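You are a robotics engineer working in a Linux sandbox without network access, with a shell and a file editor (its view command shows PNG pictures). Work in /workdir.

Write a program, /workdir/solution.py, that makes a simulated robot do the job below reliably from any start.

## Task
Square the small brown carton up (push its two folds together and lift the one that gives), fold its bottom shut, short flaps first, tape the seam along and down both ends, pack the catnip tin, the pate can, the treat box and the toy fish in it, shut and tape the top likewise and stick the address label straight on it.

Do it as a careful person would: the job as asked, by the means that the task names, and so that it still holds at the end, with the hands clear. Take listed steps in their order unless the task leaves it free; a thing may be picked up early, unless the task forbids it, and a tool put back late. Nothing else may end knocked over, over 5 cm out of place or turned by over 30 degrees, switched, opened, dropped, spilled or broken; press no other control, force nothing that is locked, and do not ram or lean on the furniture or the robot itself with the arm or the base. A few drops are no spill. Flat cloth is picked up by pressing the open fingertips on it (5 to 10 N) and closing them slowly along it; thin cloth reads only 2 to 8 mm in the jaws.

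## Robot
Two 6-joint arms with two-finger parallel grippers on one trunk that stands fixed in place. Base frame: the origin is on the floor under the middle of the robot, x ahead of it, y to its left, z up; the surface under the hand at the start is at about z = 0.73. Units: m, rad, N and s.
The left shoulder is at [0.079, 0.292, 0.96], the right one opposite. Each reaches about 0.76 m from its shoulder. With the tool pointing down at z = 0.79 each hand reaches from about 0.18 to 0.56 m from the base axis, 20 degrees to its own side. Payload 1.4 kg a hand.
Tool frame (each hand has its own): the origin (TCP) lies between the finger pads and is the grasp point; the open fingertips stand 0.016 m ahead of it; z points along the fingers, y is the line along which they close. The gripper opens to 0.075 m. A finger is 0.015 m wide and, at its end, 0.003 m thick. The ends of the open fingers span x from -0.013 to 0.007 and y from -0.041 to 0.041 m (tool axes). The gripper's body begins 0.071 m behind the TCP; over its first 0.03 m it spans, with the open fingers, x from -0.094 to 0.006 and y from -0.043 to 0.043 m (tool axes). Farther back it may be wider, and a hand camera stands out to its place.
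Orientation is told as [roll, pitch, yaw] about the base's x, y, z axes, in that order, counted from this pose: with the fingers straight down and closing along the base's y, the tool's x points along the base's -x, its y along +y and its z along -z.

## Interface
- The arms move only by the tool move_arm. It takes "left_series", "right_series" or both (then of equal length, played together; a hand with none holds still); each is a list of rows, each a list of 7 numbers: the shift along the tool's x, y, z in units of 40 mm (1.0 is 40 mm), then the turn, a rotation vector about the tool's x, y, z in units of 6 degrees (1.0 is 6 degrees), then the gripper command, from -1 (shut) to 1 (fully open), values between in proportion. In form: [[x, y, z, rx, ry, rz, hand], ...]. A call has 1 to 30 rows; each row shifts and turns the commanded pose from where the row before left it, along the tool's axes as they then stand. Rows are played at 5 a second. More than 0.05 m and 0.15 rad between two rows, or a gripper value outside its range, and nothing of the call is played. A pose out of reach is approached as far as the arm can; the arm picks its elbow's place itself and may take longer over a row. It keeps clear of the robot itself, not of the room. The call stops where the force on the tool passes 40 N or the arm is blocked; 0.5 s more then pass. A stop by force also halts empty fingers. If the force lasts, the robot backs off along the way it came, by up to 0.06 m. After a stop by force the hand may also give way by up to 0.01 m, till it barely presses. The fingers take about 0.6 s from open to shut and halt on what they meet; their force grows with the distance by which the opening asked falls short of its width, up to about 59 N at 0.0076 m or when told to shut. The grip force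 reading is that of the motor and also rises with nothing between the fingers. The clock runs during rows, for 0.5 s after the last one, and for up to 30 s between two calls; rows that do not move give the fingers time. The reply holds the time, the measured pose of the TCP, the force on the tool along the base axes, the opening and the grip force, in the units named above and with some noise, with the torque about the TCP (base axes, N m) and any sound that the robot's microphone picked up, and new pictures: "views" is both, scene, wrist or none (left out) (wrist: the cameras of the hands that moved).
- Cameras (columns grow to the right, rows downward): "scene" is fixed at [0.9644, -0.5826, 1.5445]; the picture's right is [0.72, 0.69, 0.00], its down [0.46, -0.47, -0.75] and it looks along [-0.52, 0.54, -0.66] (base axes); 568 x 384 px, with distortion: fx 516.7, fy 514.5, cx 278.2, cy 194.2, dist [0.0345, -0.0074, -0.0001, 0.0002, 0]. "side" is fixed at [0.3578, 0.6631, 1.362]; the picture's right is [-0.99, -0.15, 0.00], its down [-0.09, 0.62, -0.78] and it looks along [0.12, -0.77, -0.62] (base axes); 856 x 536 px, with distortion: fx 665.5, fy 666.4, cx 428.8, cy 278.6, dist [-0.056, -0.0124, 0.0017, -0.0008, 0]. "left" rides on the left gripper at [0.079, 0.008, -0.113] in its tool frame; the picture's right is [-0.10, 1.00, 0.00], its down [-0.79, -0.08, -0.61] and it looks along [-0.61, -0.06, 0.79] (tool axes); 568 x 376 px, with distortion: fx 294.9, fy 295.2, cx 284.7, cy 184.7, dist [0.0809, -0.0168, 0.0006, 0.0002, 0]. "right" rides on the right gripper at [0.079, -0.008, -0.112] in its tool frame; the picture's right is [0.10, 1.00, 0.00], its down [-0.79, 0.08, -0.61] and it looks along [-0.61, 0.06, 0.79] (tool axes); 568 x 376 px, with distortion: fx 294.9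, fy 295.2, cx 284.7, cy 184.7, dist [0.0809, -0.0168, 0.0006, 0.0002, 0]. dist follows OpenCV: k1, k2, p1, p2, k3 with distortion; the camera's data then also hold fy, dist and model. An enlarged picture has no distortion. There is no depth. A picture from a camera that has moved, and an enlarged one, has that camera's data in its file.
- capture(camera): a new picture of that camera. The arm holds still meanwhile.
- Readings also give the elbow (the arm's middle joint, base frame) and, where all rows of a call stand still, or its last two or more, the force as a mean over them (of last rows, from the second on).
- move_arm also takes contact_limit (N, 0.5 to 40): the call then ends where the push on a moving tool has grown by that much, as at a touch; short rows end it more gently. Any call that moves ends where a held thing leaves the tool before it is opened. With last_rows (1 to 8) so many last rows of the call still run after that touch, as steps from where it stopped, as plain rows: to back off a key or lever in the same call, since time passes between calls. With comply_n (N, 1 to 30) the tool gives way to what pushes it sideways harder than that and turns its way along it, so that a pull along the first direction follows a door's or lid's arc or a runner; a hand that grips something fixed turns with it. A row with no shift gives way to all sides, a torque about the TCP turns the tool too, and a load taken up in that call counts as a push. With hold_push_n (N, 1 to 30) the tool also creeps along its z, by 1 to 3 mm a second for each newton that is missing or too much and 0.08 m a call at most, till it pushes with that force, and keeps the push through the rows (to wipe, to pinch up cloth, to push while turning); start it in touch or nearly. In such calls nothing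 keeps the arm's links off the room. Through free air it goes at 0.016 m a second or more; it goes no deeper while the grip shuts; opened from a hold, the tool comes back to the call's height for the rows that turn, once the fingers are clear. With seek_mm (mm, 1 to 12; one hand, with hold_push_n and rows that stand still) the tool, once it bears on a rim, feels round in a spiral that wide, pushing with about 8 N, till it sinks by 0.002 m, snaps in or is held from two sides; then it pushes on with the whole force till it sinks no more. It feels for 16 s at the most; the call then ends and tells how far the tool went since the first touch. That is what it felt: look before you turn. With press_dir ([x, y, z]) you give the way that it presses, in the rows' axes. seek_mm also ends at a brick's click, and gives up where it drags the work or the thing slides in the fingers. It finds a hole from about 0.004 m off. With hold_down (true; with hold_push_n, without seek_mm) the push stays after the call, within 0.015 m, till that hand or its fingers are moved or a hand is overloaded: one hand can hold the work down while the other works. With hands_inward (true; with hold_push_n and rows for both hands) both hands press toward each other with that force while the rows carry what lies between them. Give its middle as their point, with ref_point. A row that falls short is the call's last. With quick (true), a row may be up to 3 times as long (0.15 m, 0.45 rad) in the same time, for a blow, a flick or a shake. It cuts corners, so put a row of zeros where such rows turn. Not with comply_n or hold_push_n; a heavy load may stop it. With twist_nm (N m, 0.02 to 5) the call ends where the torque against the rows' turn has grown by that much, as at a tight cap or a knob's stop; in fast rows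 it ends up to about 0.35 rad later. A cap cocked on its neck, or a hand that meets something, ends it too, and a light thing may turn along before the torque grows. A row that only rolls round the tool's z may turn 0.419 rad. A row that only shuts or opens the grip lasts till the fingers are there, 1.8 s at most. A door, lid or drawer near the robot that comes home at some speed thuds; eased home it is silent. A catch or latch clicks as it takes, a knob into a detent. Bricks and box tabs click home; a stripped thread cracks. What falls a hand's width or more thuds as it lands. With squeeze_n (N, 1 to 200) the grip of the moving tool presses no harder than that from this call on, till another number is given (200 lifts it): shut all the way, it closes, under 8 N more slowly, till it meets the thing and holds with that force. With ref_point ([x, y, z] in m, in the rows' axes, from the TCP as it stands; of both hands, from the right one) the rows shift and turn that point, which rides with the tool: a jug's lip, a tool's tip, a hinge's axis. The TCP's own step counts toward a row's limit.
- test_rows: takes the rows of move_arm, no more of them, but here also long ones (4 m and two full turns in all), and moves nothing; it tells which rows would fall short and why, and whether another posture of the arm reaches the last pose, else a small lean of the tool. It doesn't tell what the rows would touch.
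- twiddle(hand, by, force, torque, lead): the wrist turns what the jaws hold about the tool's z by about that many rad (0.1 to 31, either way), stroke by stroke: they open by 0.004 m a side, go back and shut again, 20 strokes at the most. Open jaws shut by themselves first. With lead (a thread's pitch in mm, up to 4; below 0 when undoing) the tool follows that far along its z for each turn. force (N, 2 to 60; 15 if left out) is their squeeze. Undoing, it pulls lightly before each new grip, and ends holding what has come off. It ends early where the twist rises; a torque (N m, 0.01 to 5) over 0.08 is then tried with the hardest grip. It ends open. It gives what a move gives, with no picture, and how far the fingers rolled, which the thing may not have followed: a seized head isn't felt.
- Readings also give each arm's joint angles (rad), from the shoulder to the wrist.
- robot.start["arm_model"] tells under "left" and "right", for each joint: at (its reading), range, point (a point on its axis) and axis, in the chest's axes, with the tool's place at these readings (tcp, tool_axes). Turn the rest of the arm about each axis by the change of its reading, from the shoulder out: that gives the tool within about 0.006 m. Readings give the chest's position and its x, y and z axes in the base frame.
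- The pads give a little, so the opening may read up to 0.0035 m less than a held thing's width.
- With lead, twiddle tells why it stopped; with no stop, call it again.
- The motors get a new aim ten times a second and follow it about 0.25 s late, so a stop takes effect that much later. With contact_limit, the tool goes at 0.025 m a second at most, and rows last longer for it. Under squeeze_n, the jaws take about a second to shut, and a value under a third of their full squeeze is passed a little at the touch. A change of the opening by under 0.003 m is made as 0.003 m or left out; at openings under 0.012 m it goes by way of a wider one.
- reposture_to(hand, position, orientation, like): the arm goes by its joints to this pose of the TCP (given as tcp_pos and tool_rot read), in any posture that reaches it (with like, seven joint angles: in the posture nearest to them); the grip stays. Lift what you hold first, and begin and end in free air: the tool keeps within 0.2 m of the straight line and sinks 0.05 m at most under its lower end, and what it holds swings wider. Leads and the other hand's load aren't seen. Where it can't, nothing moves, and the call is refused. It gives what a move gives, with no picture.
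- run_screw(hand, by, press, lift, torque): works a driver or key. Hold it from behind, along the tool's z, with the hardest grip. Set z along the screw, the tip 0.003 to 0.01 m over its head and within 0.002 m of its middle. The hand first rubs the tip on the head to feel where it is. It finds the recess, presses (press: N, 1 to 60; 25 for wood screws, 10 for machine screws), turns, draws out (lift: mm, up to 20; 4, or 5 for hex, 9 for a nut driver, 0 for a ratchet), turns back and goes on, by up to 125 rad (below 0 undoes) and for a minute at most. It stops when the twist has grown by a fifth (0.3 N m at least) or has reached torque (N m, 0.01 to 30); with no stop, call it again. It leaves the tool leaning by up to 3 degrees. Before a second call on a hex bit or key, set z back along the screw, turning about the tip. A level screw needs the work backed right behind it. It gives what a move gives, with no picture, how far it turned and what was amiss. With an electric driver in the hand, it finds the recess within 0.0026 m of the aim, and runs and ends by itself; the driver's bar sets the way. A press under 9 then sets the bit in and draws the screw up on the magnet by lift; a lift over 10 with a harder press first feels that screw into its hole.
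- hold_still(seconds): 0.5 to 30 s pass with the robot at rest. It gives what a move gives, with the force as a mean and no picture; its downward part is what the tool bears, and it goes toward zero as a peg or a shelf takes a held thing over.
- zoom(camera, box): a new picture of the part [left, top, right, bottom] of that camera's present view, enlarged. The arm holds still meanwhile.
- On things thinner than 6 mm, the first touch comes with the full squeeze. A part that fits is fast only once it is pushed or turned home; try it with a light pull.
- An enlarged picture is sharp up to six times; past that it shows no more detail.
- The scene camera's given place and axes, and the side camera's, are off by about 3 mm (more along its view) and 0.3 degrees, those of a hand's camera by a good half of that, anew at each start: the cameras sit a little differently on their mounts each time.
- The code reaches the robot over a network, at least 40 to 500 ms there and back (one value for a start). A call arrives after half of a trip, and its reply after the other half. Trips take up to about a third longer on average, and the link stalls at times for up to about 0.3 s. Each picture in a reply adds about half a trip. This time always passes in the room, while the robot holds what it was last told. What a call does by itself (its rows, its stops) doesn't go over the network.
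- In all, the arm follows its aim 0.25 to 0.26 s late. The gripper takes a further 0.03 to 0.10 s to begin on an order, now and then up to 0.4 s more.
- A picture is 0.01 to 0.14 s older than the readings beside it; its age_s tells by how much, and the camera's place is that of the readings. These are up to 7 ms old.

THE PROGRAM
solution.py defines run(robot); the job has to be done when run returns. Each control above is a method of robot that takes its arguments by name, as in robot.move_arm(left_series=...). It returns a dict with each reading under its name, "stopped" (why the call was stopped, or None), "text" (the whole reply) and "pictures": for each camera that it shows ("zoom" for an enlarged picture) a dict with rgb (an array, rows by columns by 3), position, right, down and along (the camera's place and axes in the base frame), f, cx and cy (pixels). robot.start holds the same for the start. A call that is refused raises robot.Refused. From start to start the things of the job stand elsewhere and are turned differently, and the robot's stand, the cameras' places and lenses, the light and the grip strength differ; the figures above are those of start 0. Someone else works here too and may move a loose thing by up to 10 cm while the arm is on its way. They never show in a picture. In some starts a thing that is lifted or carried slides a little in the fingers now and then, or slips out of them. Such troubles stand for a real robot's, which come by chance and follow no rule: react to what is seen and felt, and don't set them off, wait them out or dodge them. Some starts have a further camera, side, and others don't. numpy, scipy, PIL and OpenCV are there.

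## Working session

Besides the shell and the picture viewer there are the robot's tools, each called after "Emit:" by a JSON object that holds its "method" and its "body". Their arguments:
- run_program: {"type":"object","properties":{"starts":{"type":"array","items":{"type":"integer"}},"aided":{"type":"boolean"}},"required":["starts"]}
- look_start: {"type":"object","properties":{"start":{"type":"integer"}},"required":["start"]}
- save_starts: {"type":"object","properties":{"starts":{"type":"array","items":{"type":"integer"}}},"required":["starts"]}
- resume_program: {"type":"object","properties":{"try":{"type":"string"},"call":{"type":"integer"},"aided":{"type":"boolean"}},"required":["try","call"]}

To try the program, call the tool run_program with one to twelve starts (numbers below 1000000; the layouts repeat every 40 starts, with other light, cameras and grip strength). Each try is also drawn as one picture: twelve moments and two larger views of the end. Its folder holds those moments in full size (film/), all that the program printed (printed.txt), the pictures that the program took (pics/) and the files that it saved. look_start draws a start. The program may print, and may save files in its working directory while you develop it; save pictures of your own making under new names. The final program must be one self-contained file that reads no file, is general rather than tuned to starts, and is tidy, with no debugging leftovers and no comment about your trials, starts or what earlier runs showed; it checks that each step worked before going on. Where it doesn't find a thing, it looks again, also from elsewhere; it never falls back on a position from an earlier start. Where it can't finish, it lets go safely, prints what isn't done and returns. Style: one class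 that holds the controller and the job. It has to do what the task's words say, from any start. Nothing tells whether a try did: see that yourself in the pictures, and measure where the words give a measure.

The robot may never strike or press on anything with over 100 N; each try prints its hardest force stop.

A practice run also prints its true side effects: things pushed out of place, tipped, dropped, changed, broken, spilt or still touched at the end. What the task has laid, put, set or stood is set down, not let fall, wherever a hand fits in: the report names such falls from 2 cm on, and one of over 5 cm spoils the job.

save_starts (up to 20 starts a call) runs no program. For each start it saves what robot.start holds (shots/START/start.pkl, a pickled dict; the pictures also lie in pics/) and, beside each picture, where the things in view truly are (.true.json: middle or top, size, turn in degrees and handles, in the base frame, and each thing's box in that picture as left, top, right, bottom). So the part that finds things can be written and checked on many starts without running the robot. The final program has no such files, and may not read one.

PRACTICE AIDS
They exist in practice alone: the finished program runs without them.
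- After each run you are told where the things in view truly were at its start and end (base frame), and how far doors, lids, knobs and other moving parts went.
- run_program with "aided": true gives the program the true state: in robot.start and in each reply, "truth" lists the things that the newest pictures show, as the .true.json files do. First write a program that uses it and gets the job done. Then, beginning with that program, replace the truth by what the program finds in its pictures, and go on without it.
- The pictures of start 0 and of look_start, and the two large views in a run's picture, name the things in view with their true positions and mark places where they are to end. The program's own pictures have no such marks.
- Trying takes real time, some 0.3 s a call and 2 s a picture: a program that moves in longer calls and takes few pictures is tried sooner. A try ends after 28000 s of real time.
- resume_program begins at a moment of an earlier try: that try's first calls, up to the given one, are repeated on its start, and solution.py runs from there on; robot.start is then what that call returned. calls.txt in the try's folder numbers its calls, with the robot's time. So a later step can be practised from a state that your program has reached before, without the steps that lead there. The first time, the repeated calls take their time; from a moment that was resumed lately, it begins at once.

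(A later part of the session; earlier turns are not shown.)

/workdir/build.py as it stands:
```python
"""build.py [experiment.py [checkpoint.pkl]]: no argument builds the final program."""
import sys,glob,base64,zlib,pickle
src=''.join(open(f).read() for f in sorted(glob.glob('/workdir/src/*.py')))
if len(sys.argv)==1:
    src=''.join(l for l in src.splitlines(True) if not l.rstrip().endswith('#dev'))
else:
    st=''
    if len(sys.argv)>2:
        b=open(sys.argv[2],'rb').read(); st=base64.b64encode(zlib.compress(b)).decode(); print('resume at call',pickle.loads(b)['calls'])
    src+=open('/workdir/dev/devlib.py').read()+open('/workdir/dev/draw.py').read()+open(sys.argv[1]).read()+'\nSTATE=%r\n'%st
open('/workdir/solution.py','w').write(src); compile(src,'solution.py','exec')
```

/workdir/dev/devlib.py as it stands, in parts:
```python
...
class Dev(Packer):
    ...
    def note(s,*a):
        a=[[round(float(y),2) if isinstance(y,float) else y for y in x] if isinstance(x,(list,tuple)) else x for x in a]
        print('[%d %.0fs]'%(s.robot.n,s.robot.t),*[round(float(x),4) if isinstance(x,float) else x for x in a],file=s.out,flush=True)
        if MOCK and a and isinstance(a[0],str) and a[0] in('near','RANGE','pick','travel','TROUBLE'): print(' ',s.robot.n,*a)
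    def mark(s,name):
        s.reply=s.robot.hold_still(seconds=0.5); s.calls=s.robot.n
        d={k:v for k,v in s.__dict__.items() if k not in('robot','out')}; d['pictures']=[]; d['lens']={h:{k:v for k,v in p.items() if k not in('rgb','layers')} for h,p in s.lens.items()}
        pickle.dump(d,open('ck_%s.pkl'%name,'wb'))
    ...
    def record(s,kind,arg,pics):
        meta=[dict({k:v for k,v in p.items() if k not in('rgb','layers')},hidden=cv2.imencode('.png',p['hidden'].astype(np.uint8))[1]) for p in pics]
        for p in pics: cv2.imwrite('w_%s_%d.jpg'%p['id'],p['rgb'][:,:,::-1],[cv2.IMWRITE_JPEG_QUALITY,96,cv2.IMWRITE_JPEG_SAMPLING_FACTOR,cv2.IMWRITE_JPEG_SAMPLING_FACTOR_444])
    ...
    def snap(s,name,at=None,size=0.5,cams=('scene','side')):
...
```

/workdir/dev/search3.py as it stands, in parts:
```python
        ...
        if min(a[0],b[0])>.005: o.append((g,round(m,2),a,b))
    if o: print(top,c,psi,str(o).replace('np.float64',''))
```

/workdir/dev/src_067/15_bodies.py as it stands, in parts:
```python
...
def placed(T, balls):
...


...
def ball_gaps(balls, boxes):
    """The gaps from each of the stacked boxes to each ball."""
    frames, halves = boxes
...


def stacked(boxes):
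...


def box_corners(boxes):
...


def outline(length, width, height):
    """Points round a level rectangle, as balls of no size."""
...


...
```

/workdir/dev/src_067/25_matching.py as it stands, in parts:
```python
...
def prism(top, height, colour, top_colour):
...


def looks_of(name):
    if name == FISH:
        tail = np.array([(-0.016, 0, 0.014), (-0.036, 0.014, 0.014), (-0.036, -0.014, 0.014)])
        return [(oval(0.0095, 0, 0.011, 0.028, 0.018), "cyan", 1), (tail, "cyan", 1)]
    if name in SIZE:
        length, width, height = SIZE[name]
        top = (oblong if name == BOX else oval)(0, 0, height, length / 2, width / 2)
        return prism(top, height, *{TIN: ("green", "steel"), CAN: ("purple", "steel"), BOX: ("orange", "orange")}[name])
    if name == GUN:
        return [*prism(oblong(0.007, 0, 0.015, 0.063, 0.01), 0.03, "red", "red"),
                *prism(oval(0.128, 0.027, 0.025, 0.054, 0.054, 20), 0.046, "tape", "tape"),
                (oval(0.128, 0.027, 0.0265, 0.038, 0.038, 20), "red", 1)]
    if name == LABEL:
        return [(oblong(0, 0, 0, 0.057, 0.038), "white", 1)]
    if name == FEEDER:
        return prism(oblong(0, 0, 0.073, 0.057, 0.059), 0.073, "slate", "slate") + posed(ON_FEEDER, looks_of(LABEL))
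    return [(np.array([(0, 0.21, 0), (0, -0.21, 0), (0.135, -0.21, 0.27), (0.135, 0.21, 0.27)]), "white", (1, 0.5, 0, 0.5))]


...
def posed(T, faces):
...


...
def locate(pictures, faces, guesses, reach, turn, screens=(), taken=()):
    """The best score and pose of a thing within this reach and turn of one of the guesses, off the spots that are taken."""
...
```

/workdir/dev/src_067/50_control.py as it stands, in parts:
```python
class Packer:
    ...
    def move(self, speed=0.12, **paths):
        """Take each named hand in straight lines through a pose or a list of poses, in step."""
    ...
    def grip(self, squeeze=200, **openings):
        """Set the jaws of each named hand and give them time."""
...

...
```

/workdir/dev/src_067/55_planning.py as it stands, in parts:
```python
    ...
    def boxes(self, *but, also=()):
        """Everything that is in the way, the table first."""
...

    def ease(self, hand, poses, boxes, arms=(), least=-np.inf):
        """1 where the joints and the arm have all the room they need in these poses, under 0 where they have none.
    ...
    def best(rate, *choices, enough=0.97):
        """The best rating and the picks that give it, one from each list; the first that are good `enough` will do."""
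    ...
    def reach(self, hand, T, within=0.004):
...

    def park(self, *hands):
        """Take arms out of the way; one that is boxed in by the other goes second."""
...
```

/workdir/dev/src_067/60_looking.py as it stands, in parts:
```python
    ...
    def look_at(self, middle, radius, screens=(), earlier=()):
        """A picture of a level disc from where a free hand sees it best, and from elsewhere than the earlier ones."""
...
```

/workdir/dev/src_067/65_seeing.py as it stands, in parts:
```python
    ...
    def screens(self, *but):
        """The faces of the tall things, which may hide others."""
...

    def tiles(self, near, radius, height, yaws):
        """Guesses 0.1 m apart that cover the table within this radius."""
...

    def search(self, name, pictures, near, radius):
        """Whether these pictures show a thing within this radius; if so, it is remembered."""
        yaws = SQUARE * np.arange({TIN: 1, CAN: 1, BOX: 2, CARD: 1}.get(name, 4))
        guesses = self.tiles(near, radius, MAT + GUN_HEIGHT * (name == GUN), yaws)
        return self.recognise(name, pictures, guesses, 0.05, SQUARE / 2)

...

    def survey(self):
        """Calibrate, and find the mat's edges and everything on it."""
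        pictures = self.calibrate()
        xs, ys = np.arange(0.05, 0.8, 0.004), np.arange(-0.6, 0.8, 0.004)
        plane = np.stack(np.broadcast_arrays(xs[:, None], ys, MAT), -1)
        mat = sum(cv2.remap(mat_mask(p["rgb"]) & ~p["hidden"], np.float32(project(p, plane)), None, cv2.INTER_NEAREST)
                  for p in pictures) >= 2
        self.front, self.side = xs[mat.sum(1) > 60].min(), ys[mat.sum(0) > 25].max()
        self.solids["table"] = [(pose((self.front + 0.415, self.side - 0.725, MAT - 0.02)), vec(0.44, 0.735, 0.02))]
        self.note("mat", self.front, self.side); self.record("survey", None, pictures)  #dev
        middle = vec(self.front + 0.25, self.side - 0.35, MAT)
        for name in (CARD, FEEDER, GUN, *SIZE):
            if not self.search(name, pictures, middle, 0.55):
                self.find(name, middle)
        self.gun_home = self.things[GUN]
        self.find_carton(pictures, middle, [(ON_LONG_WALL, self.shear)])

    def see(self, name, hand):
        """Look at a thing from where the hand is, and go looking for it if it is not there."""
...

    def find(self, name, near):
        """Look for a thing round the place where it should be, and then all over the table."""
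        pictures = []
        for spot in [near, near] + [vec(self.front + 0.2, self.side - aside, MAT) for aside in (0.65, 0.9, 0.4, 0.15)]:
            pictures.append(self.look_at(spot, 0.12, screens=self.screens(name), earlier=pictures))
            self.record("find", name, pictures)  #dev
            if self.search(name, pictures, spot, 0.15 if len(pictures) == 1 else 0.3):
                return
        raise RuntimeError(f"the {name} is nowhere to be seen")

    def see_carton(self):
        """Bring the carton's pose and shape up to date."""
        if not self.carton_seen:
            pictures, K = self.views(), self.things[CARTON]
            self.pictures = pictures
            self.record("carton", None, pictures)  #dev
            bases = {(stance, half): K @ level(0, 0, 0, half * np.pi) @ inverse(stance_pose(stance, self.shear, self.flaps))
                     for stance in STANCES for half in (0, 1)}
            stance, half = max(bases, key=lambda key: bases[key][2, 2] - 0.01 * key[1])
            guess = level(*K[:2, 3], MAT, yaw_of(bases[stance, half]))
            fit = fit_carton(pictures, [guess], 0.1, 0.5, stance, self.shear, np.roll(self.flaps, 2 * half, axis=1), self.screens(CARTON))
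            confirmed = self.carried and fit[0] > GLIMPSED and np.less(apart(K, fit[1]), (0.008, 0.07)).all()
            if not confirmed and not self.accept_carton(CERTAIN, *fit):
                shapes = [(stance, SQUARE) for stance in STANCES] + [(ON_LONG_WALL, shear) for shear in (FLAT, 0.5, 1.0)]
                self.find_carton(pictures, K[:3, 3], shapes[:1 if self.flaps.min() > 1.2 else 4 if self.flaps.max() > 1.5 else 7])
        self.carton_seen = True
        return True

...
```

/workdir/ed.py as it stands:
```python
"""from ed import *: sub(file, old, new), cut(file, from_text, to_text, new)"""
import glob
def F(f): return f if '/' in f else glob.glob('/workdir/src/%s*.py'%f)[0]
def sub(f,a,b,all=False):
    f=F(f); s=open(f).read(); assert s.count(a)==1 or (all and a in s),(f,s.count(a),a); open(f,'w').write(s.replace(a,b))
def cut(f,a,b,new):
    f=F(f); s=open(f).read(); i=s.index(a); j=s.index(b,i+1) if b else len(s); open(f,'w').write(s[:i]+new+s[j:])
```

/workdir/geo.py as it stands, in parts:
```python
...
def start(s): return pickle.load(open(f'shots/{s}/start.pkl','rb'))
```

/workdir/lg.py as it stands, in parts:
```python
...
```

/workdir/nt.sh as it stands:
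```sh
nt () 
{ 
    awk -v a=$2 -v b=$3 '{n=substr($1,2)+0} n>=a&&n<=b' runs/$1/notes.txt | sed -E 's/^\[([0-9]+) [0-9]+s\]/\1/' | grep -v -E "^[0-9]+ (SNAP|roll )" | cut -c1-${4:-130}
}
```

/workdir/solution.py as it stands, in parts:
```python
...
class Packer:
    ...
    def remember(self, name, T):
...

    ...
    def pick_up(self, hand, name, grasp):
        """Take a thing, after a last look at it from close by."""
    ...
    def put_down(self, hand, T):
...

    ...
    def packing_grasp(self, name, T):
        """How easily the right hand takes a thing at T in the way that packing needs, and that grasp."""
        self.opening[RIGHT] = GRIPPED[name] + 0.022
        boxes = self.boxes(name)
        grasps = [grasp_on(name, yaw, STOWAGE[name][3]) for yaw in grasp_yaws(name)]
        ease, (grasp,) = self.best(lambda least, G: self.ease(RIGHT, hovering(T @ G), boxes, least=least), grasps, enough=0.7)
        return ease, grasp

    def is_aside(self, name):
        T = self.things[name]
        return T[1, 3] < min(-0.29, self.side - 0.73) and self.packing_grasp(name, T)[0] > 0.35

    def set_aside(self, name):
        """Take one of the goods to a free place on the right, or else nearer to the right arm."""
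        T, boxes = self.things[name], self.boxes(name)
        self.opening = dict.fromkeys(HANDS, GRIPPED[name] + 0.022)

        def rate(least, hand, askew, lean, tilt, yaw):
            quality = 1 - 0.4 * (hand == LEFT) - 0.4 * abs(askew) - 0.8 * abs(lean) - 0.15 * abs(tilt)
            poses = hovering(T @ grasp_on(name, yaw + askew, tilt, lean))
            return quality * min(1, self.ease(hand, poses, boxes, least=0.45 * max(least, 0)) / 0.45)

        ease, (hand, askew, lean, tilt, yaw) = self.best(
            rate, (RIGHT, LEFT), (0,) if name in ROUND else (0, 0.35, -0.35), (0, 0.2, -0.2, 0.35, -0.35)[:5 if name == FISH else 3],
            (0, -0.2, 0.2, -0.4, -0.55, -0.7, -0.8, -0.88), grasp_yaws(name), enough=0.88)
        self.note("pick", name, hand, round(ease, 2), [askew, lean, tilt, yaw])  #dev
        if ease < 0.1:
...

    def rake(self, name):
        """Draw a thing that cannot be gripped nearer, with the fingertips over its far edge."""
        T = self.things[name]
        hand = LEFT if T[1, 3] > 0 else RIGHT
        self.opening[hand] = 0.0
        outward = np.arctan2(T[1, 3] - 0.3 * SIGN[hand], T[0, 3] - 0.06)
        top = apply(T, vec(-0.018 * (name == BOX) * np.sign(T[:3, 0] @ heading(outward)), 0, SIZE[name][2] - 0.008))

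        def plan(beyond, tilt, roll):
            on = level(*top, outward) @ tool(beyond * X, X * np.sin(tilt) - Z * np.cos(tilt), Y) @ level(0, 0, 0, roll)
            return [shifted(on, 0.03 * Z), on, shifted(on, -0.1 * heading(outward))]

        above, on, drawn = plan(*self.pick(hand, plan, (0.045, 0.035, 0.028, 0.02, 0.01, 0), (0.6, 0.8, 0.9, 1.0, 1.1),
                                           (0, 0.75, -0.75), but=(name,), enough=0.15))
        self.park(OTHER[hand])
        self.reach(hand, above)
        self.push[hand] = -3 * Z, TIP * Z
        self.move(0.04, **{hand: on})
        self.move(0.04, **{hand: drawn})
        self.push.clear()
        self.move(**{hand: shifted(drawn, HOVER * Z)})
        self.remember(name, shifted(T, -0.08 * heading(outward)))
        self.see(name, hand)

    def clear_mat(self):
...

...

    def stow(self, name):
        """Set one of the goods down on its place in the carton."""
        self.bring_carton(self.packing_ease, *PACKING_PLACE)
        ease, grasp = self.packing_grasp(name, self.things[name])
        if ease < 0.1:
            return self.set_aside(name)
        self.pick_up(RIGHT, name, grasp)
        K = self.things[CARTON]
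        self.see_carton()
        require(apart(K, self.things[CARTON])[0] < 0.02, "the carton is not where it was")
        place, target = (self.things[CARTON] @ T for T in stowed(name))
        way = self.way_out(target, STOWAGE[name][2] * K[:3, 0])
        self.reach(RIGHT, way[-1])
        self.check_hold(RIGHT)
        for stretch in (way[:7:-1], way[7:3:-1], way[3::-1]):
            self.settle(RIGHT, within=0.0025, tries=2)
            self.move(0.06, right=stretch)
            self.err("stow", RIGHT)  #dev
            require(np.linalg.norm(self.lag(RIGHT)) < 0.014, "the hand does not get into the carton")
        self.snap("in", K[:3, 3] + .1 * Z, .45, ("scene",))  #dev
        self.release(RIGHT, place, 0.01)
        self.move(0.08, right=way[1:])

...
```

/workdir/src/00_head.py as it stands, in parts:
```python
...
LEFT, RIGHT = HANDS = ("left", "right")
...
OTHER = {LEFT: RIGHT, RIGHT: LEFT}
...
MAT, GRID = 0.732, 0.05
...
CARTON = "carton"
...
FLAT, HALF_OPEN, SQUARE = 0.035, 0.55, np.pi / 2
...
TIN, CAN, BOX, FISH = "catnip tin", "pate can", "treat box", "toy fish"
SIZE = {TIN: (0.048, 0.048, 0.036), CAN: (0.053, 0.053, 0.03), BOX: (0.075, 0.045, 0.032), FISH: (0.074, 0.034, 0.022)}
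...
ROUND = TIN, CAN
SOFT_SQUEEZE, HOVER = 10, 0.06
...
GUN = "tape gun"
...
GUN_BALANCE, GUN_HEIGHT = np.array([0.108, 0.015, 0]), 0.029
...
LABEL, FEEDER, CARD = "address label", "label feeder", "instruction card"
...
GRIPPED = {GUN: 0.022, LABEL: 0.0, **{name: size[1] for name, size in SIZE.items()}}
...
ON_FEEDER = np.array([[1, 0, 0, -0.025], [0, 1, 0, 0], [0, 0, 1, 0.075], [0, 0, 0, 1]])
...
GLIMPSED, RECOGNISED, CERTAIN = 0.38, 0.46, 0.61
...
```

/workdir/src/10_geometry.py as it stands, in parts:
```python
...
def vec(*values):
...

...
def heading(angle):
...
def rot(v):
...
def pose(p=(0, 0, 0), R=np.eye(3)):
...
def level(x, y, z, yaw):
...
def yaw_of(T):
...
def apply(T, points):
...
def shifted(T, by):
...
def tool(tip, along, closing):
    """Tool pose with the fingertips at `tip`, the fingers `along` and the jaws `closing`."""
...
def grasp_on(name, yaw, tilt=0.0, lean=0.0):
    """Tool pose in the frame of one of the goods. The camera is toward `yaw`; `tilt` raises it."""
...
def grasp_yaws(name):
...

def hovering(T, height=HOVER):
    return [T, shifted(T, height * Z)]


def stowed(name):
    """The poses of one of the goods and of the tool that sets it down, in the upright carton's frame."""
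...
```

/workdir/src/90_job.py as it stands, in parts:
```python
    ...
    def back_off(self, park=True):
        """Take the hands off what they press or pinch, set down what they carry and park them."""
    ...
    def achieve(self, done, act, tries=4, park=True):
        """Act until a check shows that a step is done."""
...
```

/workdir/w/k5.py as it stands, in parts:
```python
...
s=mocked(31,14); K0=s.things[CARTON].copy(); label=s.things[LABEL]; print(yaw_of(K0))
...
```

```bash
cd /workdir && cat > /tmp/e.py <<'EOF'
from ed import *
sub('10','''def hovering(''','''def stances_of(name):
    """The poses in which a thing may have come to rest over a point of the table: flat, on edge or on end."""
    if name not in (TIN, CAN, BOX):
        return [np.eye(4)]
    length, width, height = SIZE[name]
    return [np.eye(4)] + [pose((0, height / 2, tall / 2), rot(SQUARE * X) @ rot(turn * Z))
                          for tall, turn in {width: 0, length: SQUARE}.items()]


def hovering(''')
sub('25','''        top = (oblong if name == BOX else oval)(0, 0, height, length / 2, width / 2)
        return prism(top, height, *{TIN: ("green", "steel"), CAN: ("purple", "steel"), BOX: ("orange", "orange")}[name])
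''','''        top = (oblong if name == BOX else oval)(0, 0, height, length / 2, width / 2)
        side, end = {TIN: ("green", "steel"), CAN: ("purple", "steel"), BOX: ("orange", "orange")}[name]
        return [*prism(top, height, side, end), (top - height * Z, end, 0)]
''')
cut('65','    def search(','    def survey','''    def search(self, name, pictures, near, radius, stances=(np.eye(4),)):
        """Whether these pictures show a thing within this radius; if so, it is remembered."""
        yaws = SQUARE * np.arange({TIN: len(stances), CAN: len(stances), BOX: 2, CARD: 1}.get(name, 4))
        guesses = self.tiles(near, radius, MAT + GUN_HEIGHT * (name == GUN), yaws)
        return self.recognise(name, pictures, guesses, 0.05, SQUARE / 2, stances=stances)

    def recognise(self, name, pictures, guesses, reach, turn, needed=RECOGNISED, stances=(np.eye(4),)):
        def fit(stance):
            turns = name not in ROUND or is_on_edge(stance)
            score, T = locate(pictures, posed(stance, looks_of(name)), guesses, reach, turn * turns, self.screens(name), taken)
            if len(stances) > 1: self.note("stance", round(score, 2))  #dev
            return score - 0.02 * is_on_edge(stance), T @ stance

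        taken = [self.things[other][:3, 3] for other in ROUND if other != name and other in self.things]
        score, T = max(map(fit, stances), key=lambda fit: fit[0])
        self.note("see", name, round(score, 2), T[:2, 3], round(np.degrees(yaw_of(T))), "EDGE" * is_on_edge(T))  #dev
        if score > needed:
            self.remember(name, T)
            if name == FEEDER:
                self.remember(LABEL, T @ ON_FEEDER)
        return score > needed

''')
cut('65','    def find(','    def see_carton','''    def find(self, name, near):
        """Look for a thing round the place where it should be, in the carton if that is open, and all over the table."""
        inside = [(apply(self.things[CARTON], -0.02 * Z), 0.06)] if self.flaps[0].max() < -0.2 else []
        table = [(vec(self.front + 0.2, self.side - aside, MAT), 0.12) for aside in (0.65, 0.9, 1.15, 0.4, 0.15)]
        pictures = []
        for spot, radius in [(near, 0.12), *inside, (near, 0.12), *table]:
            pictures.append(self.look_at(spot, radius, screens=self.screens(name), earlier=pictures))
            self.record("find", name, pictures)  #dev
            if self.search(name, pictures, spot, 0.15 if len(pictures) == 1 else 0.3, stances_of(name)):
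                return
        raise RuntimeError(f"the {name} is nowhere to be seen")

''')
sub('10','''def hovering(''','''def is_on_edge(T):
    return bool(T[2, 2] < 0.5)


def hovering(''')
sub('70','''        return ease, grasp

    def is_aside''','''        return -1 if is_on_edge(T) else ease, grasp

    def is_aside''')
sub('70','''        T, boxes = self.things[name], self.boxes(name)
        self.opening = dict.fromkeys(HANDS, GRIPPED[name] + 0.022)
''','''        T, boxes = self.things[name], self.boxes(name)
        if is_on_edge(T):
            return self.lay_flat(name)
        self.opening = dict.fromkeys(HANDS, GRIPPED[name] + 0.022)
''')
sub('70','''    def rake(self''','''    def lay_flat(self, name):
        """Grip one of the goods that has come to stand on edge, and lean it over till it sinks onto its face."""
        ((T, half),), boxes = self.solids[name], self.boxes(name)
        foot, thickness = np.r_[T[:2, 3], MAT], 2 * half[2]
        self.opening = dict.fromkeys(HANDS, thickness + 0.028)

        def plan(first, skew, side, flip):
            over = side * T[:3, 2]
            axis, edge = np.cross(Z, over), foot + half[2] * over
            grasp = tool(2 * T[:3, 3] - foot - 0.026 * Z, skew * axis - Z, flip * over)
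            way = [pose(edge, rot(angle * axis)) @ pose(-edge) @ grasp for angle in np.linspace(first, 0.9, 4)]
            return [way[0] @ pose(-0.055 * Z), *way, way[-1] @ pose(-0.045 * Z)]

        ease, (*picks, hand) = self.best(lambda least, *p: self.ease(p[-1], plan(*p[:-1]), boxes, least=least),
                                         (0, 0.25), (0, 0.4, -0.4, 0.9, -0.9), (1, -1), (1, -1), (RIGHT, LEFT), enough=0.5)
        self.note("pick", "lay flat", round(ease, 2), picks, hand)  #dev
        if ease <= 0:
            return self.rake(name)
        above, *way, clear = plan(*picks)
        self.park(OTHER[hand])
        self.reach(hand, above)
        self.move(0.04, **{hand: way[0]})
        self.grip(SOFT_SQUEEZE, **{hand: 0.0})
        self.snap("edge", foot, .3, ("scene",))  #dev
        self.move(0.05, **{hand: way})
        self.grip(**{hand: thickness + 0.015})
        self.snap("leant", foot, .3, ("scene",))  #dev
        self.move(0.03, **{hand: [clear, shifted(clear, 0.02 * Z)]})
        self.find(name, foot)

    def rake(self''')
sub('70','''        T = self.things[name]
        hand = LEFT if T[1, 3] > 0 else RIGHT''','''        T = self.solids[name][0][0]
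        hand = LEFT if T[1, 3] > 0 else RIGHT''')
sub('70','''        top = apply(T, vec(-0.018 * (name == BOX) * np.sign(T[:3, 0] @ heading(outward)), 0, SIZE[name][2] - 0.008))
''','''        top = apply(T, -0.018 * (name == BOX) * np.sign(T[:3, 0] @ heading(outward)) * X) + (T[2, 3] - MAT - 0.008) * Z
''')
sub('70','''        self.remember(name, shifted(T, -0.08 * heading(outward)))
        self.see(name, hand)
''','''        self.remember(name, shifted(self.things[name], -0.08 * heading(outward)))
        self.find(name, self.things[name][:3, 3])
''')
sub('70','''        place, target = (self.things[CARTON] @ T for T in stowed(name))
''','''        place, target = (self.things[CARTON] @ T for T in stowed(name))
        place, target = (shifted(T, self.heap_at(name, place) * Z) for T in (place, target))
''')
sub('70','''    def stow(self''','''    def heap_at(self, name, place):
        """The height of whatever has fallen onto a thing's place in the carton."""
        footprint = placed(place, outline(*np.multiply(SIZE[name][:2], 0.65), 0.008))
        tops = [box_corners(self.solids[other])[..., 2].max() for other in SIZE
                if other != name and ball_gaps(footprint, stacked(self.solids[other])).min() < 0]
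        return max(tops, default=place[2, 3]) - place[2, 3]

    def stow(self''')
EOF
./r /tmp/e.py
cat > dev/e40.py <<'EOF'
def experiment(s):
    s.watch=tuple(SIZE); s.step=0
    s.survey(); s.step=1; s.clear_mat(); s.step=2; s.mark('2')
    rng=np.random.default_rng(int(abs(s.robot.start['left_tcp_pos'][1])*1e4))
    for name in (CAN,BOX,TIN):
        T=s.things[name]; s.opening[RIGHT]=GRIPPED[name]+.022; boxes=s.boxes(name); others=s.boxes('table',name); top=-9
        for i in range(1500):
            yaw=rng.choice(grasp_yaws(name)); sg=rng.choice((1,-1)); G=grasp_on(name,yaw,sg*rng.uniform(.5,.9))
            R=rot(rng.uniform(0,6.3)*Z)@rot(sg*SQUARE*Y)@rot(-yaw*Z); P=pose((rng.uniform(.33,.56),rng.uniform(-.6,-.2),MAT+SIZE[name][0]/2),R)
            if ball_gaps(np.array([[*P[:3,3],.06]]),others).min()<0: continue
            e=s.ease(RIGHT,hovering(T@G)+hovering(P@G),boxes,least=top)
            if e>top: top,best=e,(G,P)
            if top>.4: break
        s.note('setup',name,top,best[1][:3,3],best[1][:3,2])
        if top<0: continue
        try:
            s.pick_up(RIGHT,name,best[0]); s.put_down(RIGHT,best[1]); s.snap('put',best[1][:3,3],.3,('scene',)); s.park(RIGHT)
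            if not MOCK: s.remember(name,level(*best[1][:2,3]+.03,MAT,0))
            s.find(name,s.things[name][:3,3])
        except RuntimeError as e: s.note('setup failed',str(e)); s.back_off()
        s.achieve(lambda: not is_on_edge(s.things[name]), lambda: s.set_aside(name), tries=3, park=False); s.snap('after',best[1][:3,3],.3,('scene',))
        s.achieve(lambda: s.is_aside(name), lambda: s.set_aside(name), tries=3, park=False)
EOF
python3 build.py dev/e40.py && for n in 20 21; do timeout 280 python3 mock.py $n | sed 's/np.float64//g' | tail -12; grep setup /tmp/mock$n/notes.txt; done
```

```text
         ~~~~~~~~~~^^^
  File "/workdir/solution.py", line 2710, in experiment
    s.achieve(lambda: not is_on_edge(s.things[name]), lambda: s.set_aside(name), tries=3, park=False); s.snap('after',best[1][:3,3],.3,('scene',))
    ~~~~~~~~~^^^^^^^^^^^^^^^^^^^^^^^^^^^^^^^^^^^^^^^^^^^^^^^^^^^^^^^^^^^^^^^^^^^^^^^^^^^^^^^^^^^^^^^^
  File "/workdir/solution.py", line 2446, in achieve
    require(done(), complaint)
    ~~~~~~~^^^^^^^^^^^^^^^^^^^
  File "/workdir/solution.py", line 128, in require
    raise RuntimeError(complaint)
RuntimeError: repeated tries had no effect

mock ok 87 calls 175 s
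[44 84s] setup pate can 0.8517 [ 0.35  -0.276  0.758] [-0.561  0.828  0.   ]
         ~~~~~~~~~~^^^
  File "/workdir/solution.py", line 2710, in experiment
    s.achieve(lambda: not is_on_edge(s.things[name]), lambda: s.set_aside(name), tries=3, park=False); s.snap('after',best[1][:3,3],.3,('scene',))
    ~~~~~~~~~^^^^^^^^^^^^^^^^^^^^^^^^^^^^^^^^^^^^^^^^^^^^^^^^^^^^^^^^^^^^^^^^^^^^^^^^^^^^^^^^^^^^^^^^
  File "/workdir/solution.py", line 2446, in achieve
    require(done(), complaint)
    ~~~~~~~^^^^^^^^^^^^^^^^^^^
  File "/workdir/solution.py", line 128, in require
    raise RuntimeError(complaint)
RuntimeError: repeated tries had no effect

mock ok 87 calls 173 s
[45 88s] setup pate can 0.8621 [ 0.429 -0.559  0.758] [-1.    0.03  0.  ]
```

```bash
cd /workdir && grep -E "pick lay|near|RANGE|travel" /tmp/mock2[01]/notes.txt | cut -c1-150 | head
```

```text
/tmp/mock20/notes.txt:[60 124s] pick lay flat 0.26 [0, 0, 1, 1] right
/tmp/mock20/notes.txt:[68 143s] pick lay flat 0.26 [0, 0, 1, 1] right
/tmp/mock20/notes.txt:[76 159s] pick lay flat 0.26 [0, 0, 1, 1] right
/tmp/mock21/notes.txt:[60 120s] pick lay flat 1 [0, 0, 1, -1] right
/tmp/mock21/notes.txt:[68 138s] pick lay flat 1 [0, 0, 1, -1] right
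/tmp/mock21/notes.txt:[76 156s] pick lay flat 1 [0, 0, 1, -1] right
```

Emit:
{"method": "run_program", "body": {"starts": [20,21,23,39]}}

```text
start 20: the program ran to its end; ended at 472 s after 206 calls; force stops 0; side effects: none; picture: runs/068_start20/film.png
truly, at the start (base frame, m): small brown carton middle [0.301, 0.184, 0.734], turned -80.0 degrees; catnip tin middle [0.26, -0.151, 0.75], turned -131.0 degrees; small brown carton inside top [0.258, 0.176, 0.81], turned -80.0 degrees; pate can middle [0.26, -0.269, 0.747], turned 75.0 degrees; treat box middle [0.569, -0.071, 0.748], turned 145.0 degrees; toy fish middle [0.351, -0.153, 0.743], turned -139.0 degrees; address label middle [0.513, -0.205, 0.807], turned -112.0 degrees; small brown carton left wall middle [0.296, 0.213, 0.74], turned to 2.0 degrees (shut 90.0, open 0.0); small brown carton left top flap middle [0.38, 0.228, 0.74], turned to 0.0 degrees (shut 90.0, open 0.0); small brown carton front top flap middle [0.389, 0.199, 0.734], turned to 0.0 degrees (shut 90.0, open 0.0); small brown carton left bottom flap middle [0.213, 0.199, 0.74], turned to 0.0 degrees (shut 90.0, open 0.0); small brown carton front bottom flap middle [0.214, 0.168, 0.734], turned to 0.0 degrees (shut 90.0, open 0.0); small brown carton back wall middle [0.327, 0.036, 0.743], turned to 178.0 degrees (shut 90.0, open 0.0); small brown carton back top flap middle [0.415, 0.051, 0.743], turned to 0.0 degrees (shut 90.0, open 0.0); red tape gun middle [0.41, 0.392, 0.761], turned -2.0 degrees; small brown carton right wall middle [0.333, 0.006, 0.736], turned to 2.0 degrees (shut 90.0, open 0.0)
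truly, at the end (base frame, m): 
truly, parts that move: small brown carton left wall turns from 90 (shut) to 0 (open) degrees: 2 at the start, 2 to 2 on the way, 2 at the end; small brown carton left top flap turns from 90 (shut) to 0 (open) degrees: 0 at the start, 0 to 0 on the way, 0 at the end; small brown carton front top flap turns from 90 (shut) to 0 (open) degrees: 0 at the start, 0 to 0 on the way, 0 at the end; small brown carton left bottom flap turns from 90 (shut) to 0 (open) degrees: 0 at the start, 0 to 0 on the way, 0 at the end; small brown carton front bottom flap turns from 90 (shut) to 0 (open) degrees: 0 at the start, 0 to 0 on the way, 0 at the end; small brown carton back wall turns from 90 (shut) to 0 (open) degrees: 178 at the start, 178 to 178 on the way, 178 at the end; small brown carton back top flap turns from 90 (shut) to 0 (open) degrees: 0 at the start, 0 to 0 on the way, 0 at the end; small brown carton right wall turns from 90 (shut) to 0 (open) degrees: 2 at the start, 2 to 2 on the way, 2 at the end

start 21: the program ran to its end; ended at 442 s after 192 calls; force stops 0; side effects: none; picture: runs/068_start21/film.png
truly, at the start (base frame, m): small brown carton middle [0.602, 0.115, 0.734], turned 159.0 degrees; catnip tin middle [0.395, -0.145, 0.75], turned -90.0 degrees; small brown carton inside top [0.618, 0.156, 0.81], turned 159.0 degrees; pate can middle [0.41, -0.026, 0.747], turned 109.0 degrees; treat box middle [0.536, -0.122, 0.748], turned -157.0 degrees; toy fish middle [0.497, -0.235, 0.743], turned -5.0 degrees; address label middle [0.64, -0.19, 0.807], turned -90.0 degrees; small brown carton right top flap middle [0.403, 0.1, 0.736], turned to -0.0 degrees (shut 90.0, open 0.0);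 small brown carton back top flap middle [0.43, 0.086, 0.743], turned to 0.0 degrees (shut 90.0, open 0.0); small brown carton right wall middle [0.434, 0.18, 0.736], turned to 2.0 degrees (shut 90.0, open 0.0); small brown carton back wall middle [0.462, 0.169, 0.743], turned to 178.0 degrees (shut 90.0, open 0.0); small brown carton right bottom flap middle [0.465, 0.259, 0.736], turned to -0.0 degrees (shut 90.0, open 0.0); small brown carton back bottom flap middle [0.494, 0.251, 0.743], turned to 0.0 degrees (shut 90.0, open 0.0); small brown carton front top flap middle [0.57, 0.032, 0.734], turned to 0.0 degrees (shut 90.0, open 0.0); small brown carton left top flap middle [0.599, 0.024, 0.74], turned to 0.0 degrees (shut 90.0, open 0.0); small brown carton left wall middle [0.63, 0.104, 0.74], turned to 2.0 degrees (shut 90.0, open 0.0)
truly, at the end (base frame, m): 
truly, parts that move: small brown carton right top flap turns from 90 (shut) to 0 (open) degrees: -0 at the start, -0 to -0 on the way, -0 at the end; small brown carton back top flap turns from 90 (shut) to 0 (open) degrees: 0 at the start, 0 to 0 on the way, 0 at the end; small brown carton right wall turns from 90 (shut) to 0 (open) degrees: 2 at the start, 2 to 2 on the way, 2 at the end; small brown carton back wall turns from 90 (shut) to 0 (open) degrees: 178 at the start, 178 to 178 on the way, 178 at the end; small brown carton right bottom flap turns from 90 (shut) to 0 (open) degrees: -0 at the start, -0 to -0 on the way, -0 at the end; small brown carton back bottom flap turns from 90 (shut) to 0 (open) degrees: 0 at the start, 0 to 0 on the way, 0 at the end; small brown carton front top flap turns from 90 (shut) to 0 (open) degrees: 0 at the start, 0 to 0 on the way, 0 at the end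; small brown carton left top flap turns from 90 (shut) to 0 (open) degrees: 0 at the start, 0 to 0 on the way, 0 at the end

start 23: the program ran to its end; ended at 513 s after 220 calls; force stops 0; side effects: none; picture: runs/068_start23/film.png
truly, at the start (base frame, m): small brown carton middle [0.501, 0.18, 0.734], turned -63.0 degrees; catnip tin middle [0.35, 0.05, 0.75], turned -79.0 degrees; small brown carton inside top [0.461, 0.16, 0.81], turned -63.0 degrees; pate can middle [0.381, -0.216, 0.747], turned -62.0 degrees; treat box middle [0.457, -0.108, 0.748], turned -112.0 degrees; toy fish middle [0.482, -0.222, 0.743], turned -15.0 degrees; address label middle [0.622, -0.145, 0.807], turned -63.0 degrees; small brown carton left bottom flap middle [0.411, 0.168, 0.74], turned to 0.0 degrees (shut 90.0, open 0.0); small brown carton front bottom flap middle [0.422, 0.14, 0.734], turned to 0.0 degrees (shut 90.0, open 0.0); small brown carton left wall middle [0.487, 0.207, 0.74], turned to 2.0 degrees (shut 90.0, open 0.0); small brown carton back bottom flap middle [0.489, 0.006, 0.743], turned to 0.0 degrees (shut 90.0, open 0.0); small brown carton right bottom flap middle [0.507, -0.019, 0.736], turned to -0.0 degrees (shut 90.0, open 0.0); small brown carton left top flap middle [0.563, 0.245, 0.74], turned to 0.0 degrees (shut 90.0, open 0.0); small brown carton back wall middle [0.569, 0.046, 0.743], turned to 178.0 degrees (shut 90.0, open 0.0); small brown carton front top flap middle [0.58, 0.22, 0.734], turned to 0.0 degrees (shut 90.0, open 0.0); small brown carton right wall middle [0.582, 0.019, 0.736], turned to 2.0 degrees (shut 90.0, open 0.0)
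truly, at the end (base frame, m): small brown carton middle [0.501, 0.18, 0.734], turned -63.0 degrees; catnip tin middle [0.327, -0.365, 0.748], turned 158.0 degrees; small brown carton inside top [0.461, 0.16, 0.81], turned -63.0 degrees; pate can middle [0.33, -0.457, 0.745], turned 43.0 degrees; treat box middle [0.514, -0.426, 0.746], turned 165.0 degrees; toy fish middle [0.423, -0.456, 0.741], turned -100.0 degrees; address label middle [0.622, -0.145, 0.807], turned -63.0 degrees; label feeder middle [0.645, -0.133, 0.769], turned -63.0 degrees; small brown carton back bottom flap middle [0.489, 0.006, 0.743], turned to 0.0 degrees (shut 90.0, open 0.0)
truly, parts that move: small brown carton left bottom flap turns from 90 (shut) to 0 (open) degrees: 0 at the start, 0 to 0 on the way, 0 at the end; small brown carton front bottom flap turns from 90 (shut) to 0 (open) degrees: 0 at the start, 0 to 0 on the way, 0 at the end; small brown carton left wall turns from 90 (shut) to 0 (open) degrees: 2 at the start, 2 to 2 on the way, 2 at the end; small brown carton back bottom flap turns from 90 (shut) to 0 (open) degrees: 0 at the start, 0 to 0 on the way, 0 at the end; small brown carton right bottom flap turns from 90 (shut) to 0 (open) degrees: -0 at the start, -0 to -0 on the way, -0 at the end; small brown carton left top flap turns from 90 (shut) to 0 (open) degrees: 0 at the start, 0 to 0 on the way, 0 at the end; small brown carton back wall turns from 90 (shut) to 0 (open) degrees: 178 at the start, 178 to 178 on the way, 178 at the end; small brown carton front top flap turns from 90 (shut) to 0 (open) degrees: 0 at the start, 0 to 0 on the way, 0 at the end

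start 39: the program ran to its end; ended at 383 s after 185 calls; force stops 0; side effects: none; picture: runs/068_start39/film.png
truly, at the start (base frame, m): small brown carton middle [0.434, 0.252, 0.734], turned -101.0 degrees; catnip tin middle [0.627, 0.068, 0.75], turned -110.0 degrees; small brown carton inside top [0.391, 0.26, 0.81], turned -101.0 degrees; pate can middle [0.298, -0.127, 0.747], turned -114.0 degrees; treat box middle [0.299, -0.045, 0.748], turned -104.0 degrees; toy fish middle [0.45, -0.092, 0.743], turned 165.0 degrees; address label middle [0.561, -0.087, 0.807], turned -65.0 degrees; small brown carton left bottom flap middle [0.357, 0.297, 0.74], turned to 0.0 degrees (shut 90.0, open 0.0); small brown carton front bottom flap middle [0.347, 0.268, 0.734], turned to 0.0 degrees (shut 90.0, open 0.0); small brown carton back bottom flap middle [0.319, 0.121, 0.743], turned to 0.0 degrees (shut 90.0, open 0.0); small brown carton left wall middle [0.44, 0.281, 0.74], turned to 2.0 degrees (shut 90.0, open 0.0); small brown carton right bottom flap middle [0.317, 0.091, 0.736], turned to -0.0 degrees (shut 90.0, open 0.0); small brown carton right wall middle [0.401, 0.075, 0.736], turned to 2.0 degrees (shut 90.0, open 0.0); small brown carton back wall middle [0.406, 0.105, 0.743], turned to 178.0 degrees (shut 90.0, open 0.0); small brown carton right top flap middle [0.484, 0.059, 0.736], turned to -0.0 degrees (shut 90.0, open 0.0); small brown carton left top flap middle [0.523, 0.266, 0.74], turned to 0.0 degrees (shut 90.0, open 0.0)
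truly, at the end (base frame, m): 
truly, parts that move: small brown carton left bottom flap turns from 90 (shut) to 0 (open) degrees: 0 at the start, 0 to 0 on the way, 0 at the end; small brown carton front bottom flap turns from 90 (shut) to 0 (open) degrees: 0 at the start, 0 to 0 on the way, 0 at the end; small brown carton back bottom flap turns from 90 (shut) to 0 (open) degrees: 0 at the start, 0 to 0 on the way, 0 at the end; small brown carton left wall turns from 90 (shut) to 0 (open) degrees: 2 at the start, 2 to 2 on the way, 2 at the end; small brown carton right bottom flap turns from 90 (shut) to 0 (open) degrees: -0 at the start, -0 to -0 on the way, -0 at the end; small brown carton right wall turns from 90 (shut) to 0 (open) degrees: 2 at the start, 2 to 2 on the way, 2 at the end; small brown carton back wall turns from 90 (shut) to 0 (open) degrees: 178 at the start, 178 to 178 on the way, 178 at the end; small brown carton right top flap turns from 90 (shut) to 0 (open) degrees: -0 at the start, -0 to -0 on the way, -0 at the end
```

```bash
cd /workdir && for n in 20 21 23 39; do echo == $n; awk '/setup/{on=1} on||/TROUBLE/' runs/068_start$n/notes.txt | grep -v -E "SNAP|TEXT|pick (spot|cat|pate|treat)" | sed -E 's/^\[([0-9]+) [0-9]+s\] //; s/stance //; s/ +/ /g' | cut -c1-110 | tr '\n' '|' | sed 's/|setup/\nsetup/g'; echo; done
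```

```text
== 20
setup pate can 0.8517 [ 0.35 -0.276 0.758] [-0.561 0.828 0. ]|see pate can 0.57 [ 0.351 -0.455] 0 |0.35|0.55|see pate can 0.53 [ 0.332 -0.26 ] 80 EDGE|pick lay flat 0.22 [0, 0, -1, 1] right|0.78|0.35|see pate can 0.78 [ 0.373 -0.327] 0 
setup treat box 0.4675 [ 0.371 -0.216 0.769] [-0.642 0.767 0. ]|see treat box 0.64 [ 0.349 -0.551] -2 |0.42|0.49|0.73|see treat box 0.71 [ 0.355 -0.196] 85 EDGE|pick lay flat 0.95 [0, 0, -1, 1] right|0.82|0.58|0.51|see treat box 0.82 [ 0.331 -0.167] 130 |see treat box 0.75 [ 0.333 -0.165] 129 
setup catnip tin 0.6006 [ 0.422 -0.548 0.756] [0.374 0.927 0. ]|see catnip tin 0.6 [ 0.26 -0.448] 0 |0.35|0.61|see catnip tin 0.59 [ 0.436 -0.516] 26 EDGE|pick lay flat 0.66 [0, 0, -1, 1] right|0.75|0.37|see catnip tin 0.75 [ 0.447 -0.493] 90 |END|
== 21
setup pate can 0.6848 [ 0.354 -0.281 0.758] [0.422 0.907 0. ]|see pate can 0.53 [ 0.376 -0.369] 0 |0.36|0.61|see pate can 0.59 [ 0.348 -0.284] -160 EDGE|pick lay flat 0.48 [0, 0, -1, -1] right|0.74|0.29|see pate can 0.74 [ 0.337 -0.305] 0 
setup treat box 0.4689 [ 0.537 -0.59 0.769] [0.057 0.998 0. ]|see treat box 0.71 [ 0.47 -0.43] 86 |0.38|0.39|0.62|see treat box 0.6 [ 0.539 -0.564] 42 EDGE|pick lay flat 1 [0, -0.4, -1, 1] right|0.53|0.4|0.31|see treat box 0.53 [ 0.533 -0.533] 93 
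setup catnip tin 0.7301 [ 0.44 -0.408 0.756] [0.052 0.999 0. ]|see catnip tin 0.57 [ 0.377 -0.463] 0 |0.3|0.71|see catnip tin 0.69 [ 0.45 -0.377] 40 EDGE|pick lay flat 1 [0, -0.4, -1, 1] right|0.69|0.31|see catnip tin 0.69 [ 0.448 -0.352] 0 |END|
== 23
setup pate can 0.4098 [ 0.511 -0.335 0.758] [-0.371 0.929 0. ]|see pate can 0.59 [ 0.321 -0.466] 0 |0.38|0.56|see pate can 0.54 [ 0.487 -0.315] 68 EDGE|pick lay flat 1 [0, 0, -1, 1] right|0.61|0.29|see pate can 0.61 [ 0.483 -0.292] 0 |see pate can 0.72 [ 0.485 -0.29 ] 0 
setup treat box 0.4399 [ 0.518 -0.401 0.769] [-0.014 1. 0. ]|see treat box 0.36 [ 0.334 -0.343] -20 |0.75|0.63|0.54|see treat box 0.75 [ 0.329 -0.34 ] -23 |0.41|0.49|0.56|see treat box 0.54 [ 0.52 -0.37] 44 EDGE|pick lay flat 0.86 [0, 0.9, 1, -1] right|0.58|0.4|0.38|see treat box 0.58 [ 0.509 -0.432] 75 
setup catnip tin 0.7005 [ 0.335 -0.218 0.756] [ 0.712 -0.702 0. ]|see catnip tin 0.61 [ 0.325 -0.548] 0 |0.37|0.68|see catnip tin 0.66 [ 0.332 -0.214] 90 EDGE|pick lay flat 0.73 [0, 0.9, 1, -1] right|0.73|0.35|see catnip tin 0.73 [ 0.371 -0.268] 0 |see catnip tin 0.73 [ 0.372 -0.266] 0 |END|
== 39
setup pate can 0.5608 [ 0.48 -0.267 0.758] [ 0.161 -0.987 0. ]|see pate can 0.55 [ 0.336 -0.468] 0 |0.29|0.6|see pate can 0.58 [ 0.48 -0.267] 54 EDGE|pick lay flat 1 [0, 0.4, 1, -1] right|0.7|0.57|see pate can 0.7 [ 0.48 -0.316] 0 
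setup treat box 0.6358 [ 0.499 -0.571 0.769] [0.363 0.932 0. ]|see treat box 0.57 [ 0.429 -0.49 ] -100 |0.55|0.61|0.76|see treat box 0.74 [ 0.509 -0.542] 23 EDGE|pick lay flat 1 [0, -0.4, -1, 1] right|0.83|0.7|0.43|see treat box 0.83 [ 0.514 -0.508] 74 
setup catnip tin 0.4023 [ 0.337 -0.498 0.756] [-0.786 -0.619 0. ]|see catnip tin 0.74 [ 0.32 -0.546] 0 
setup failed the catnip tin is not in the hand|0.64|0.35|see catnip tin 0.64 [ 0.331 -0.551] 0 |END|
```

```bash
cd /workdir; . ./nt.sh; nt 067_start4 690 736 150; python3 lg.py 067_start4 729 735 | cut -c1-200; echo; grep -E "DONE|TROUBLE" runs/067_start111/notes.txt | sed -E 's/ real.*//; s/ require.*//; s/ [0-9]+s\]//; s/DONE//' | tr '\n' ' '; echo; nt 067_start111 870 945 150; ls runs/067_start111/s09*
```

```text
693 pick way [-0.04, 0.03, 0.26, 0.48, 0.73, 0.81, 1, 1, 1, 1, 1, 1]
696 stow right tip [0.372 0.018 0.9  ] err mm [-3.9 -1.6  3. ] deg [-0.1  0.5  0.6] F [-0.3, 0.0, 0.8] open 0.0468
698 stow right tip [0.376 0.021 0.817] err mm [-1.5  1.   0.1] deg [0.  0.3 0.7] F [0.8, 0.2, 0.7] open 0.0468
699 stow right tip [0.384 0.026 0.762] err mm [-2.8  2.2  5.1] deg [0.5 0.8 0.4] F [-1.8, -1.1, 2.1] open 0.0468
706 see carton 0.64 [ 0.379 -0.017  0.784] yaw -49 up 1 shear 90 [-42. -33. -29. -31.]
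706 pick place 0.79 False [ 0.38 -0.02] -0.9 now 0.7
708 see pate can 0.74 [ 0.352 -0.463] 0
714 pick way [-0.07, 0.01, 0.15, 0.66, 0.78, 0.84, 1, 1, 1, 1, 1, 1]
718 stow right tip [ 0.426 -0.045  0.892] err mm [-1.7 -2.5  0.1] deg [-0.4  0.6  0.9] F [-0.8, 0.6, 0.4] open 0.0523
720 stow right tip [ 0.428 -0.043  0.812] err mm [-0.7 -0.9  0.7] deg [-0.1  0.3  1.1] F [0.6, -0.3, -0.5] open 0.0523
721 stow right tip [ 0.427 -0.02   0.758] err mm [ 2.1 -2.2  6.1] deg [-0.5 -0.5  0.9] F [-1.2, -2.0, 1.0] open 0.0523
728 DONE pack real 2686 cpu 166
730 see carton 0.65 [ 0.386 -0.01   0.784] yaw -49 up 1 shear 90 [-42. -33. -33. -31.]
730 pick place 1.0 False [0.4 0. ] 1.37 now 1
730 pick shift 1 [1, 0, 'right', 6, 1]
735 TROUBLE the flap is not between the fingers require < pinch < shift_carton < g < carry < achieve
736 FAIL line 2459, in troubled < line 2351, in achieve < line 1562, in bring_carton < line 2054, in fold < line 2348, in achieve < line 2057, in fold
736 end left tip [0.358 0.222 1.27 ] err mm [-1.9 -0.9  0.2] deg [ 0.  -0.4  0.2] F [-0.2, -1.7, -1.6] open 0.0
736 end right tip [ 0.311 -0.075  0.871] err mm [4.4 4.3 4.5] deg [ 1.3 -0.8  0.5] F [-1.8, -0.2, 0.0] open 0.0
729  l [0.358 0.222 1.27 ] e[-2  0  1] F[-0.4, -0.2, -0.8] o0.0000 r [ 0.346 -0.232  1.283] e[ 2 -3  1] F[2.5, 0.1, 1.9] o0.0631
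730  l [0.358 0.222 1.27 ] e[-2  0  1] F[0.3, -1.6, -0.9] o0.0000 r [ 0.345 -0.231  1.282] e[ 1 -2  0] F[0.5, -0.4, 3.6] o0.0000
731  l [0.358 0.222 1.27 ] e[-2  0  1] F[0.0, -1.2, -1.5] o0.0000 r [ 0.303 -0.115  0.97 ] e[ 23 -14  67] F[2.5, 0.5, 1.8] o0.0360
732  l [0.358 0.222 1.27 ] e[-2  0  1] F[0.3, 0.8, -2.4] o0.0000 r [ 0.28  -0.105  0.905] e[ 0 -3  1] F[0.3, -0.6, 2.0] o0.0360
733  l [0.358 0.222 1.27 ] e[-2  0  1] F[0.7, -0.8, -1.8] o0.0000 r [ 0.281 -0.101  0.903] e[ 0  0 -1] F[0.1, -0.2, 2.2] o0.0360
734  l [0.358 0.222 1.27 ] e[-2  0  1] F[-0.3, -1.1, -2.0] o0.0000 r [ 0.312 -0.079  0.874] e[6 0 7] F[-4.0, -2.1, 2.1] o0.0360
735  l [0.358 0.222 1.27 ] e[-2  0  1] F[-0.2, -1.7, -1.6] o0.0000 r [ 0.312 -0.075  0.872] e[5 4 5] F[-1.8, -0.2, 0.0] o0.0000

[43  survey [104  clear_mat [157  square_up [190  stand_up [228  fold_short_flaps [244  turn_gun [293  fold_long_flaps [355  tape_end [388  turn_over [561  pack [635  fold_short_flaps [686  fold_long_flaps [749  tape_end [766  put_gun_back [940  stick_label 
878 laid right tip [0.344 0.051 0.858] err mm [ 1.2  0.8 11.5] deg [ 1.5 -1.9  0.7] F [-2.5, -2.0, 5.6] open 0.0
882 held left tip [0.353 0.089 0.837] err mm [-1.4  1.5  8.5] deg [ 0.4  0.  -0.3] F [0.0, -0.3, 7.9] open 0.0
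882 held right tip [0.344 0.051 0.858] err mm [ 1.7  0.7 11.4] deg [ 1.9 -2.4  0.8] F [0.0, -0.8, 4.3] open 0.0
885 out right tip [0.306 0.025 0.861] err mm [ 1.2 -1.3  0.1] deg [ 0.7 -1.9  0.2] F [1.9, 0.3, -2.5] open 0.0141
890 see carton 0.72 [0.381 0.07  0.784] yaw 33 up 1 shear 90 [90. 96. 90. 94.]
890 see address label 0.52 [0.361 0.011] 34
893 see address label 0.88 [ 0.479 -0.063] -21
895 see carton 0.68 [0.38  0.07  0.784] yaw 34 up 1 shear 90 [90. 96. 90. 94.]
898 see address label 0.86 [ 0.478 -0.063] -21
898 pick label 0.25 [0.6, 0.9, 1] right
908 take right tip [ 0.429 -0.069  0.81 ] err mm [-1.2  2.1 -3.3] deg [-0.7  0.8 -0.4] F [-0.6, 0.0, 1.8] open 0.0504
911 pick lay 0.6 [0.364 0.095 0.837] [0.3, 0.0, 0]
920 laid right tip [0.342 0.053 0.86 ] err mm [-0.9  1.1 13.8] deg [ 2.  -1.7  1.4] F [-1.6, -1.6, 5.2] open 0.0
924 held left tip [0.353 0.09  0.841] err mm [-0.5  1.7 12.2] deg [ 0.3 -0.6 -0.1] F [-1.9, 1.3, 11.8] open 0.0
924 held right tip [0.342 0.052 0.859] err mm [-0.8  0.9 13. ] deg [ 2.3 -2.4  1.4] F [-0.2, -1.0, 5.1] open 0.0
927 out right tip [0.304 0.026 0.863] err mm [-2.  -0.3  2.1] deg [ 0.9 -1.   0.9] F [2.3, 1.1, -1.8] open 0.0141
932 see carton 0.65 [0.382 0.07  0.784] yaw 33 up 1 shear 90 [90. 96. 90. 94.]
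932 see address label 0.71 [0.36  0.098] 39
939 see carton 0.66 [0.381 0.072 0.784] yaw 34 up 1 shear 90 [90. 96. 90. 94.]
939 see address label 0.73 [0.359 0.098] 39
940 DONE stick_label real 3427 cpu 229
942 END
runs/067_start111/s0907_take_scene.jpg
runs/067_start111/s0908_take_side.jpg
runs/067_start111/s0916_hang_scene.jpg
runs/067_start111/s0917_hang_side.jpg
runs/067_start111/s0919_laid_scene.jpg
runs/067_start111/s0920_laid_side.jpg
runs/067_start111/s0923_held_scene.jpg
runs/067_start111/s0924_held_side.jpg
runs/067_start111/s0926_out_scene.jpg
runs/067_start111/s0927_out_side.jpg
runs/067_start111/s0941_done_scene.jpg
runs/067_start111/s0942_done_side.jpg
```

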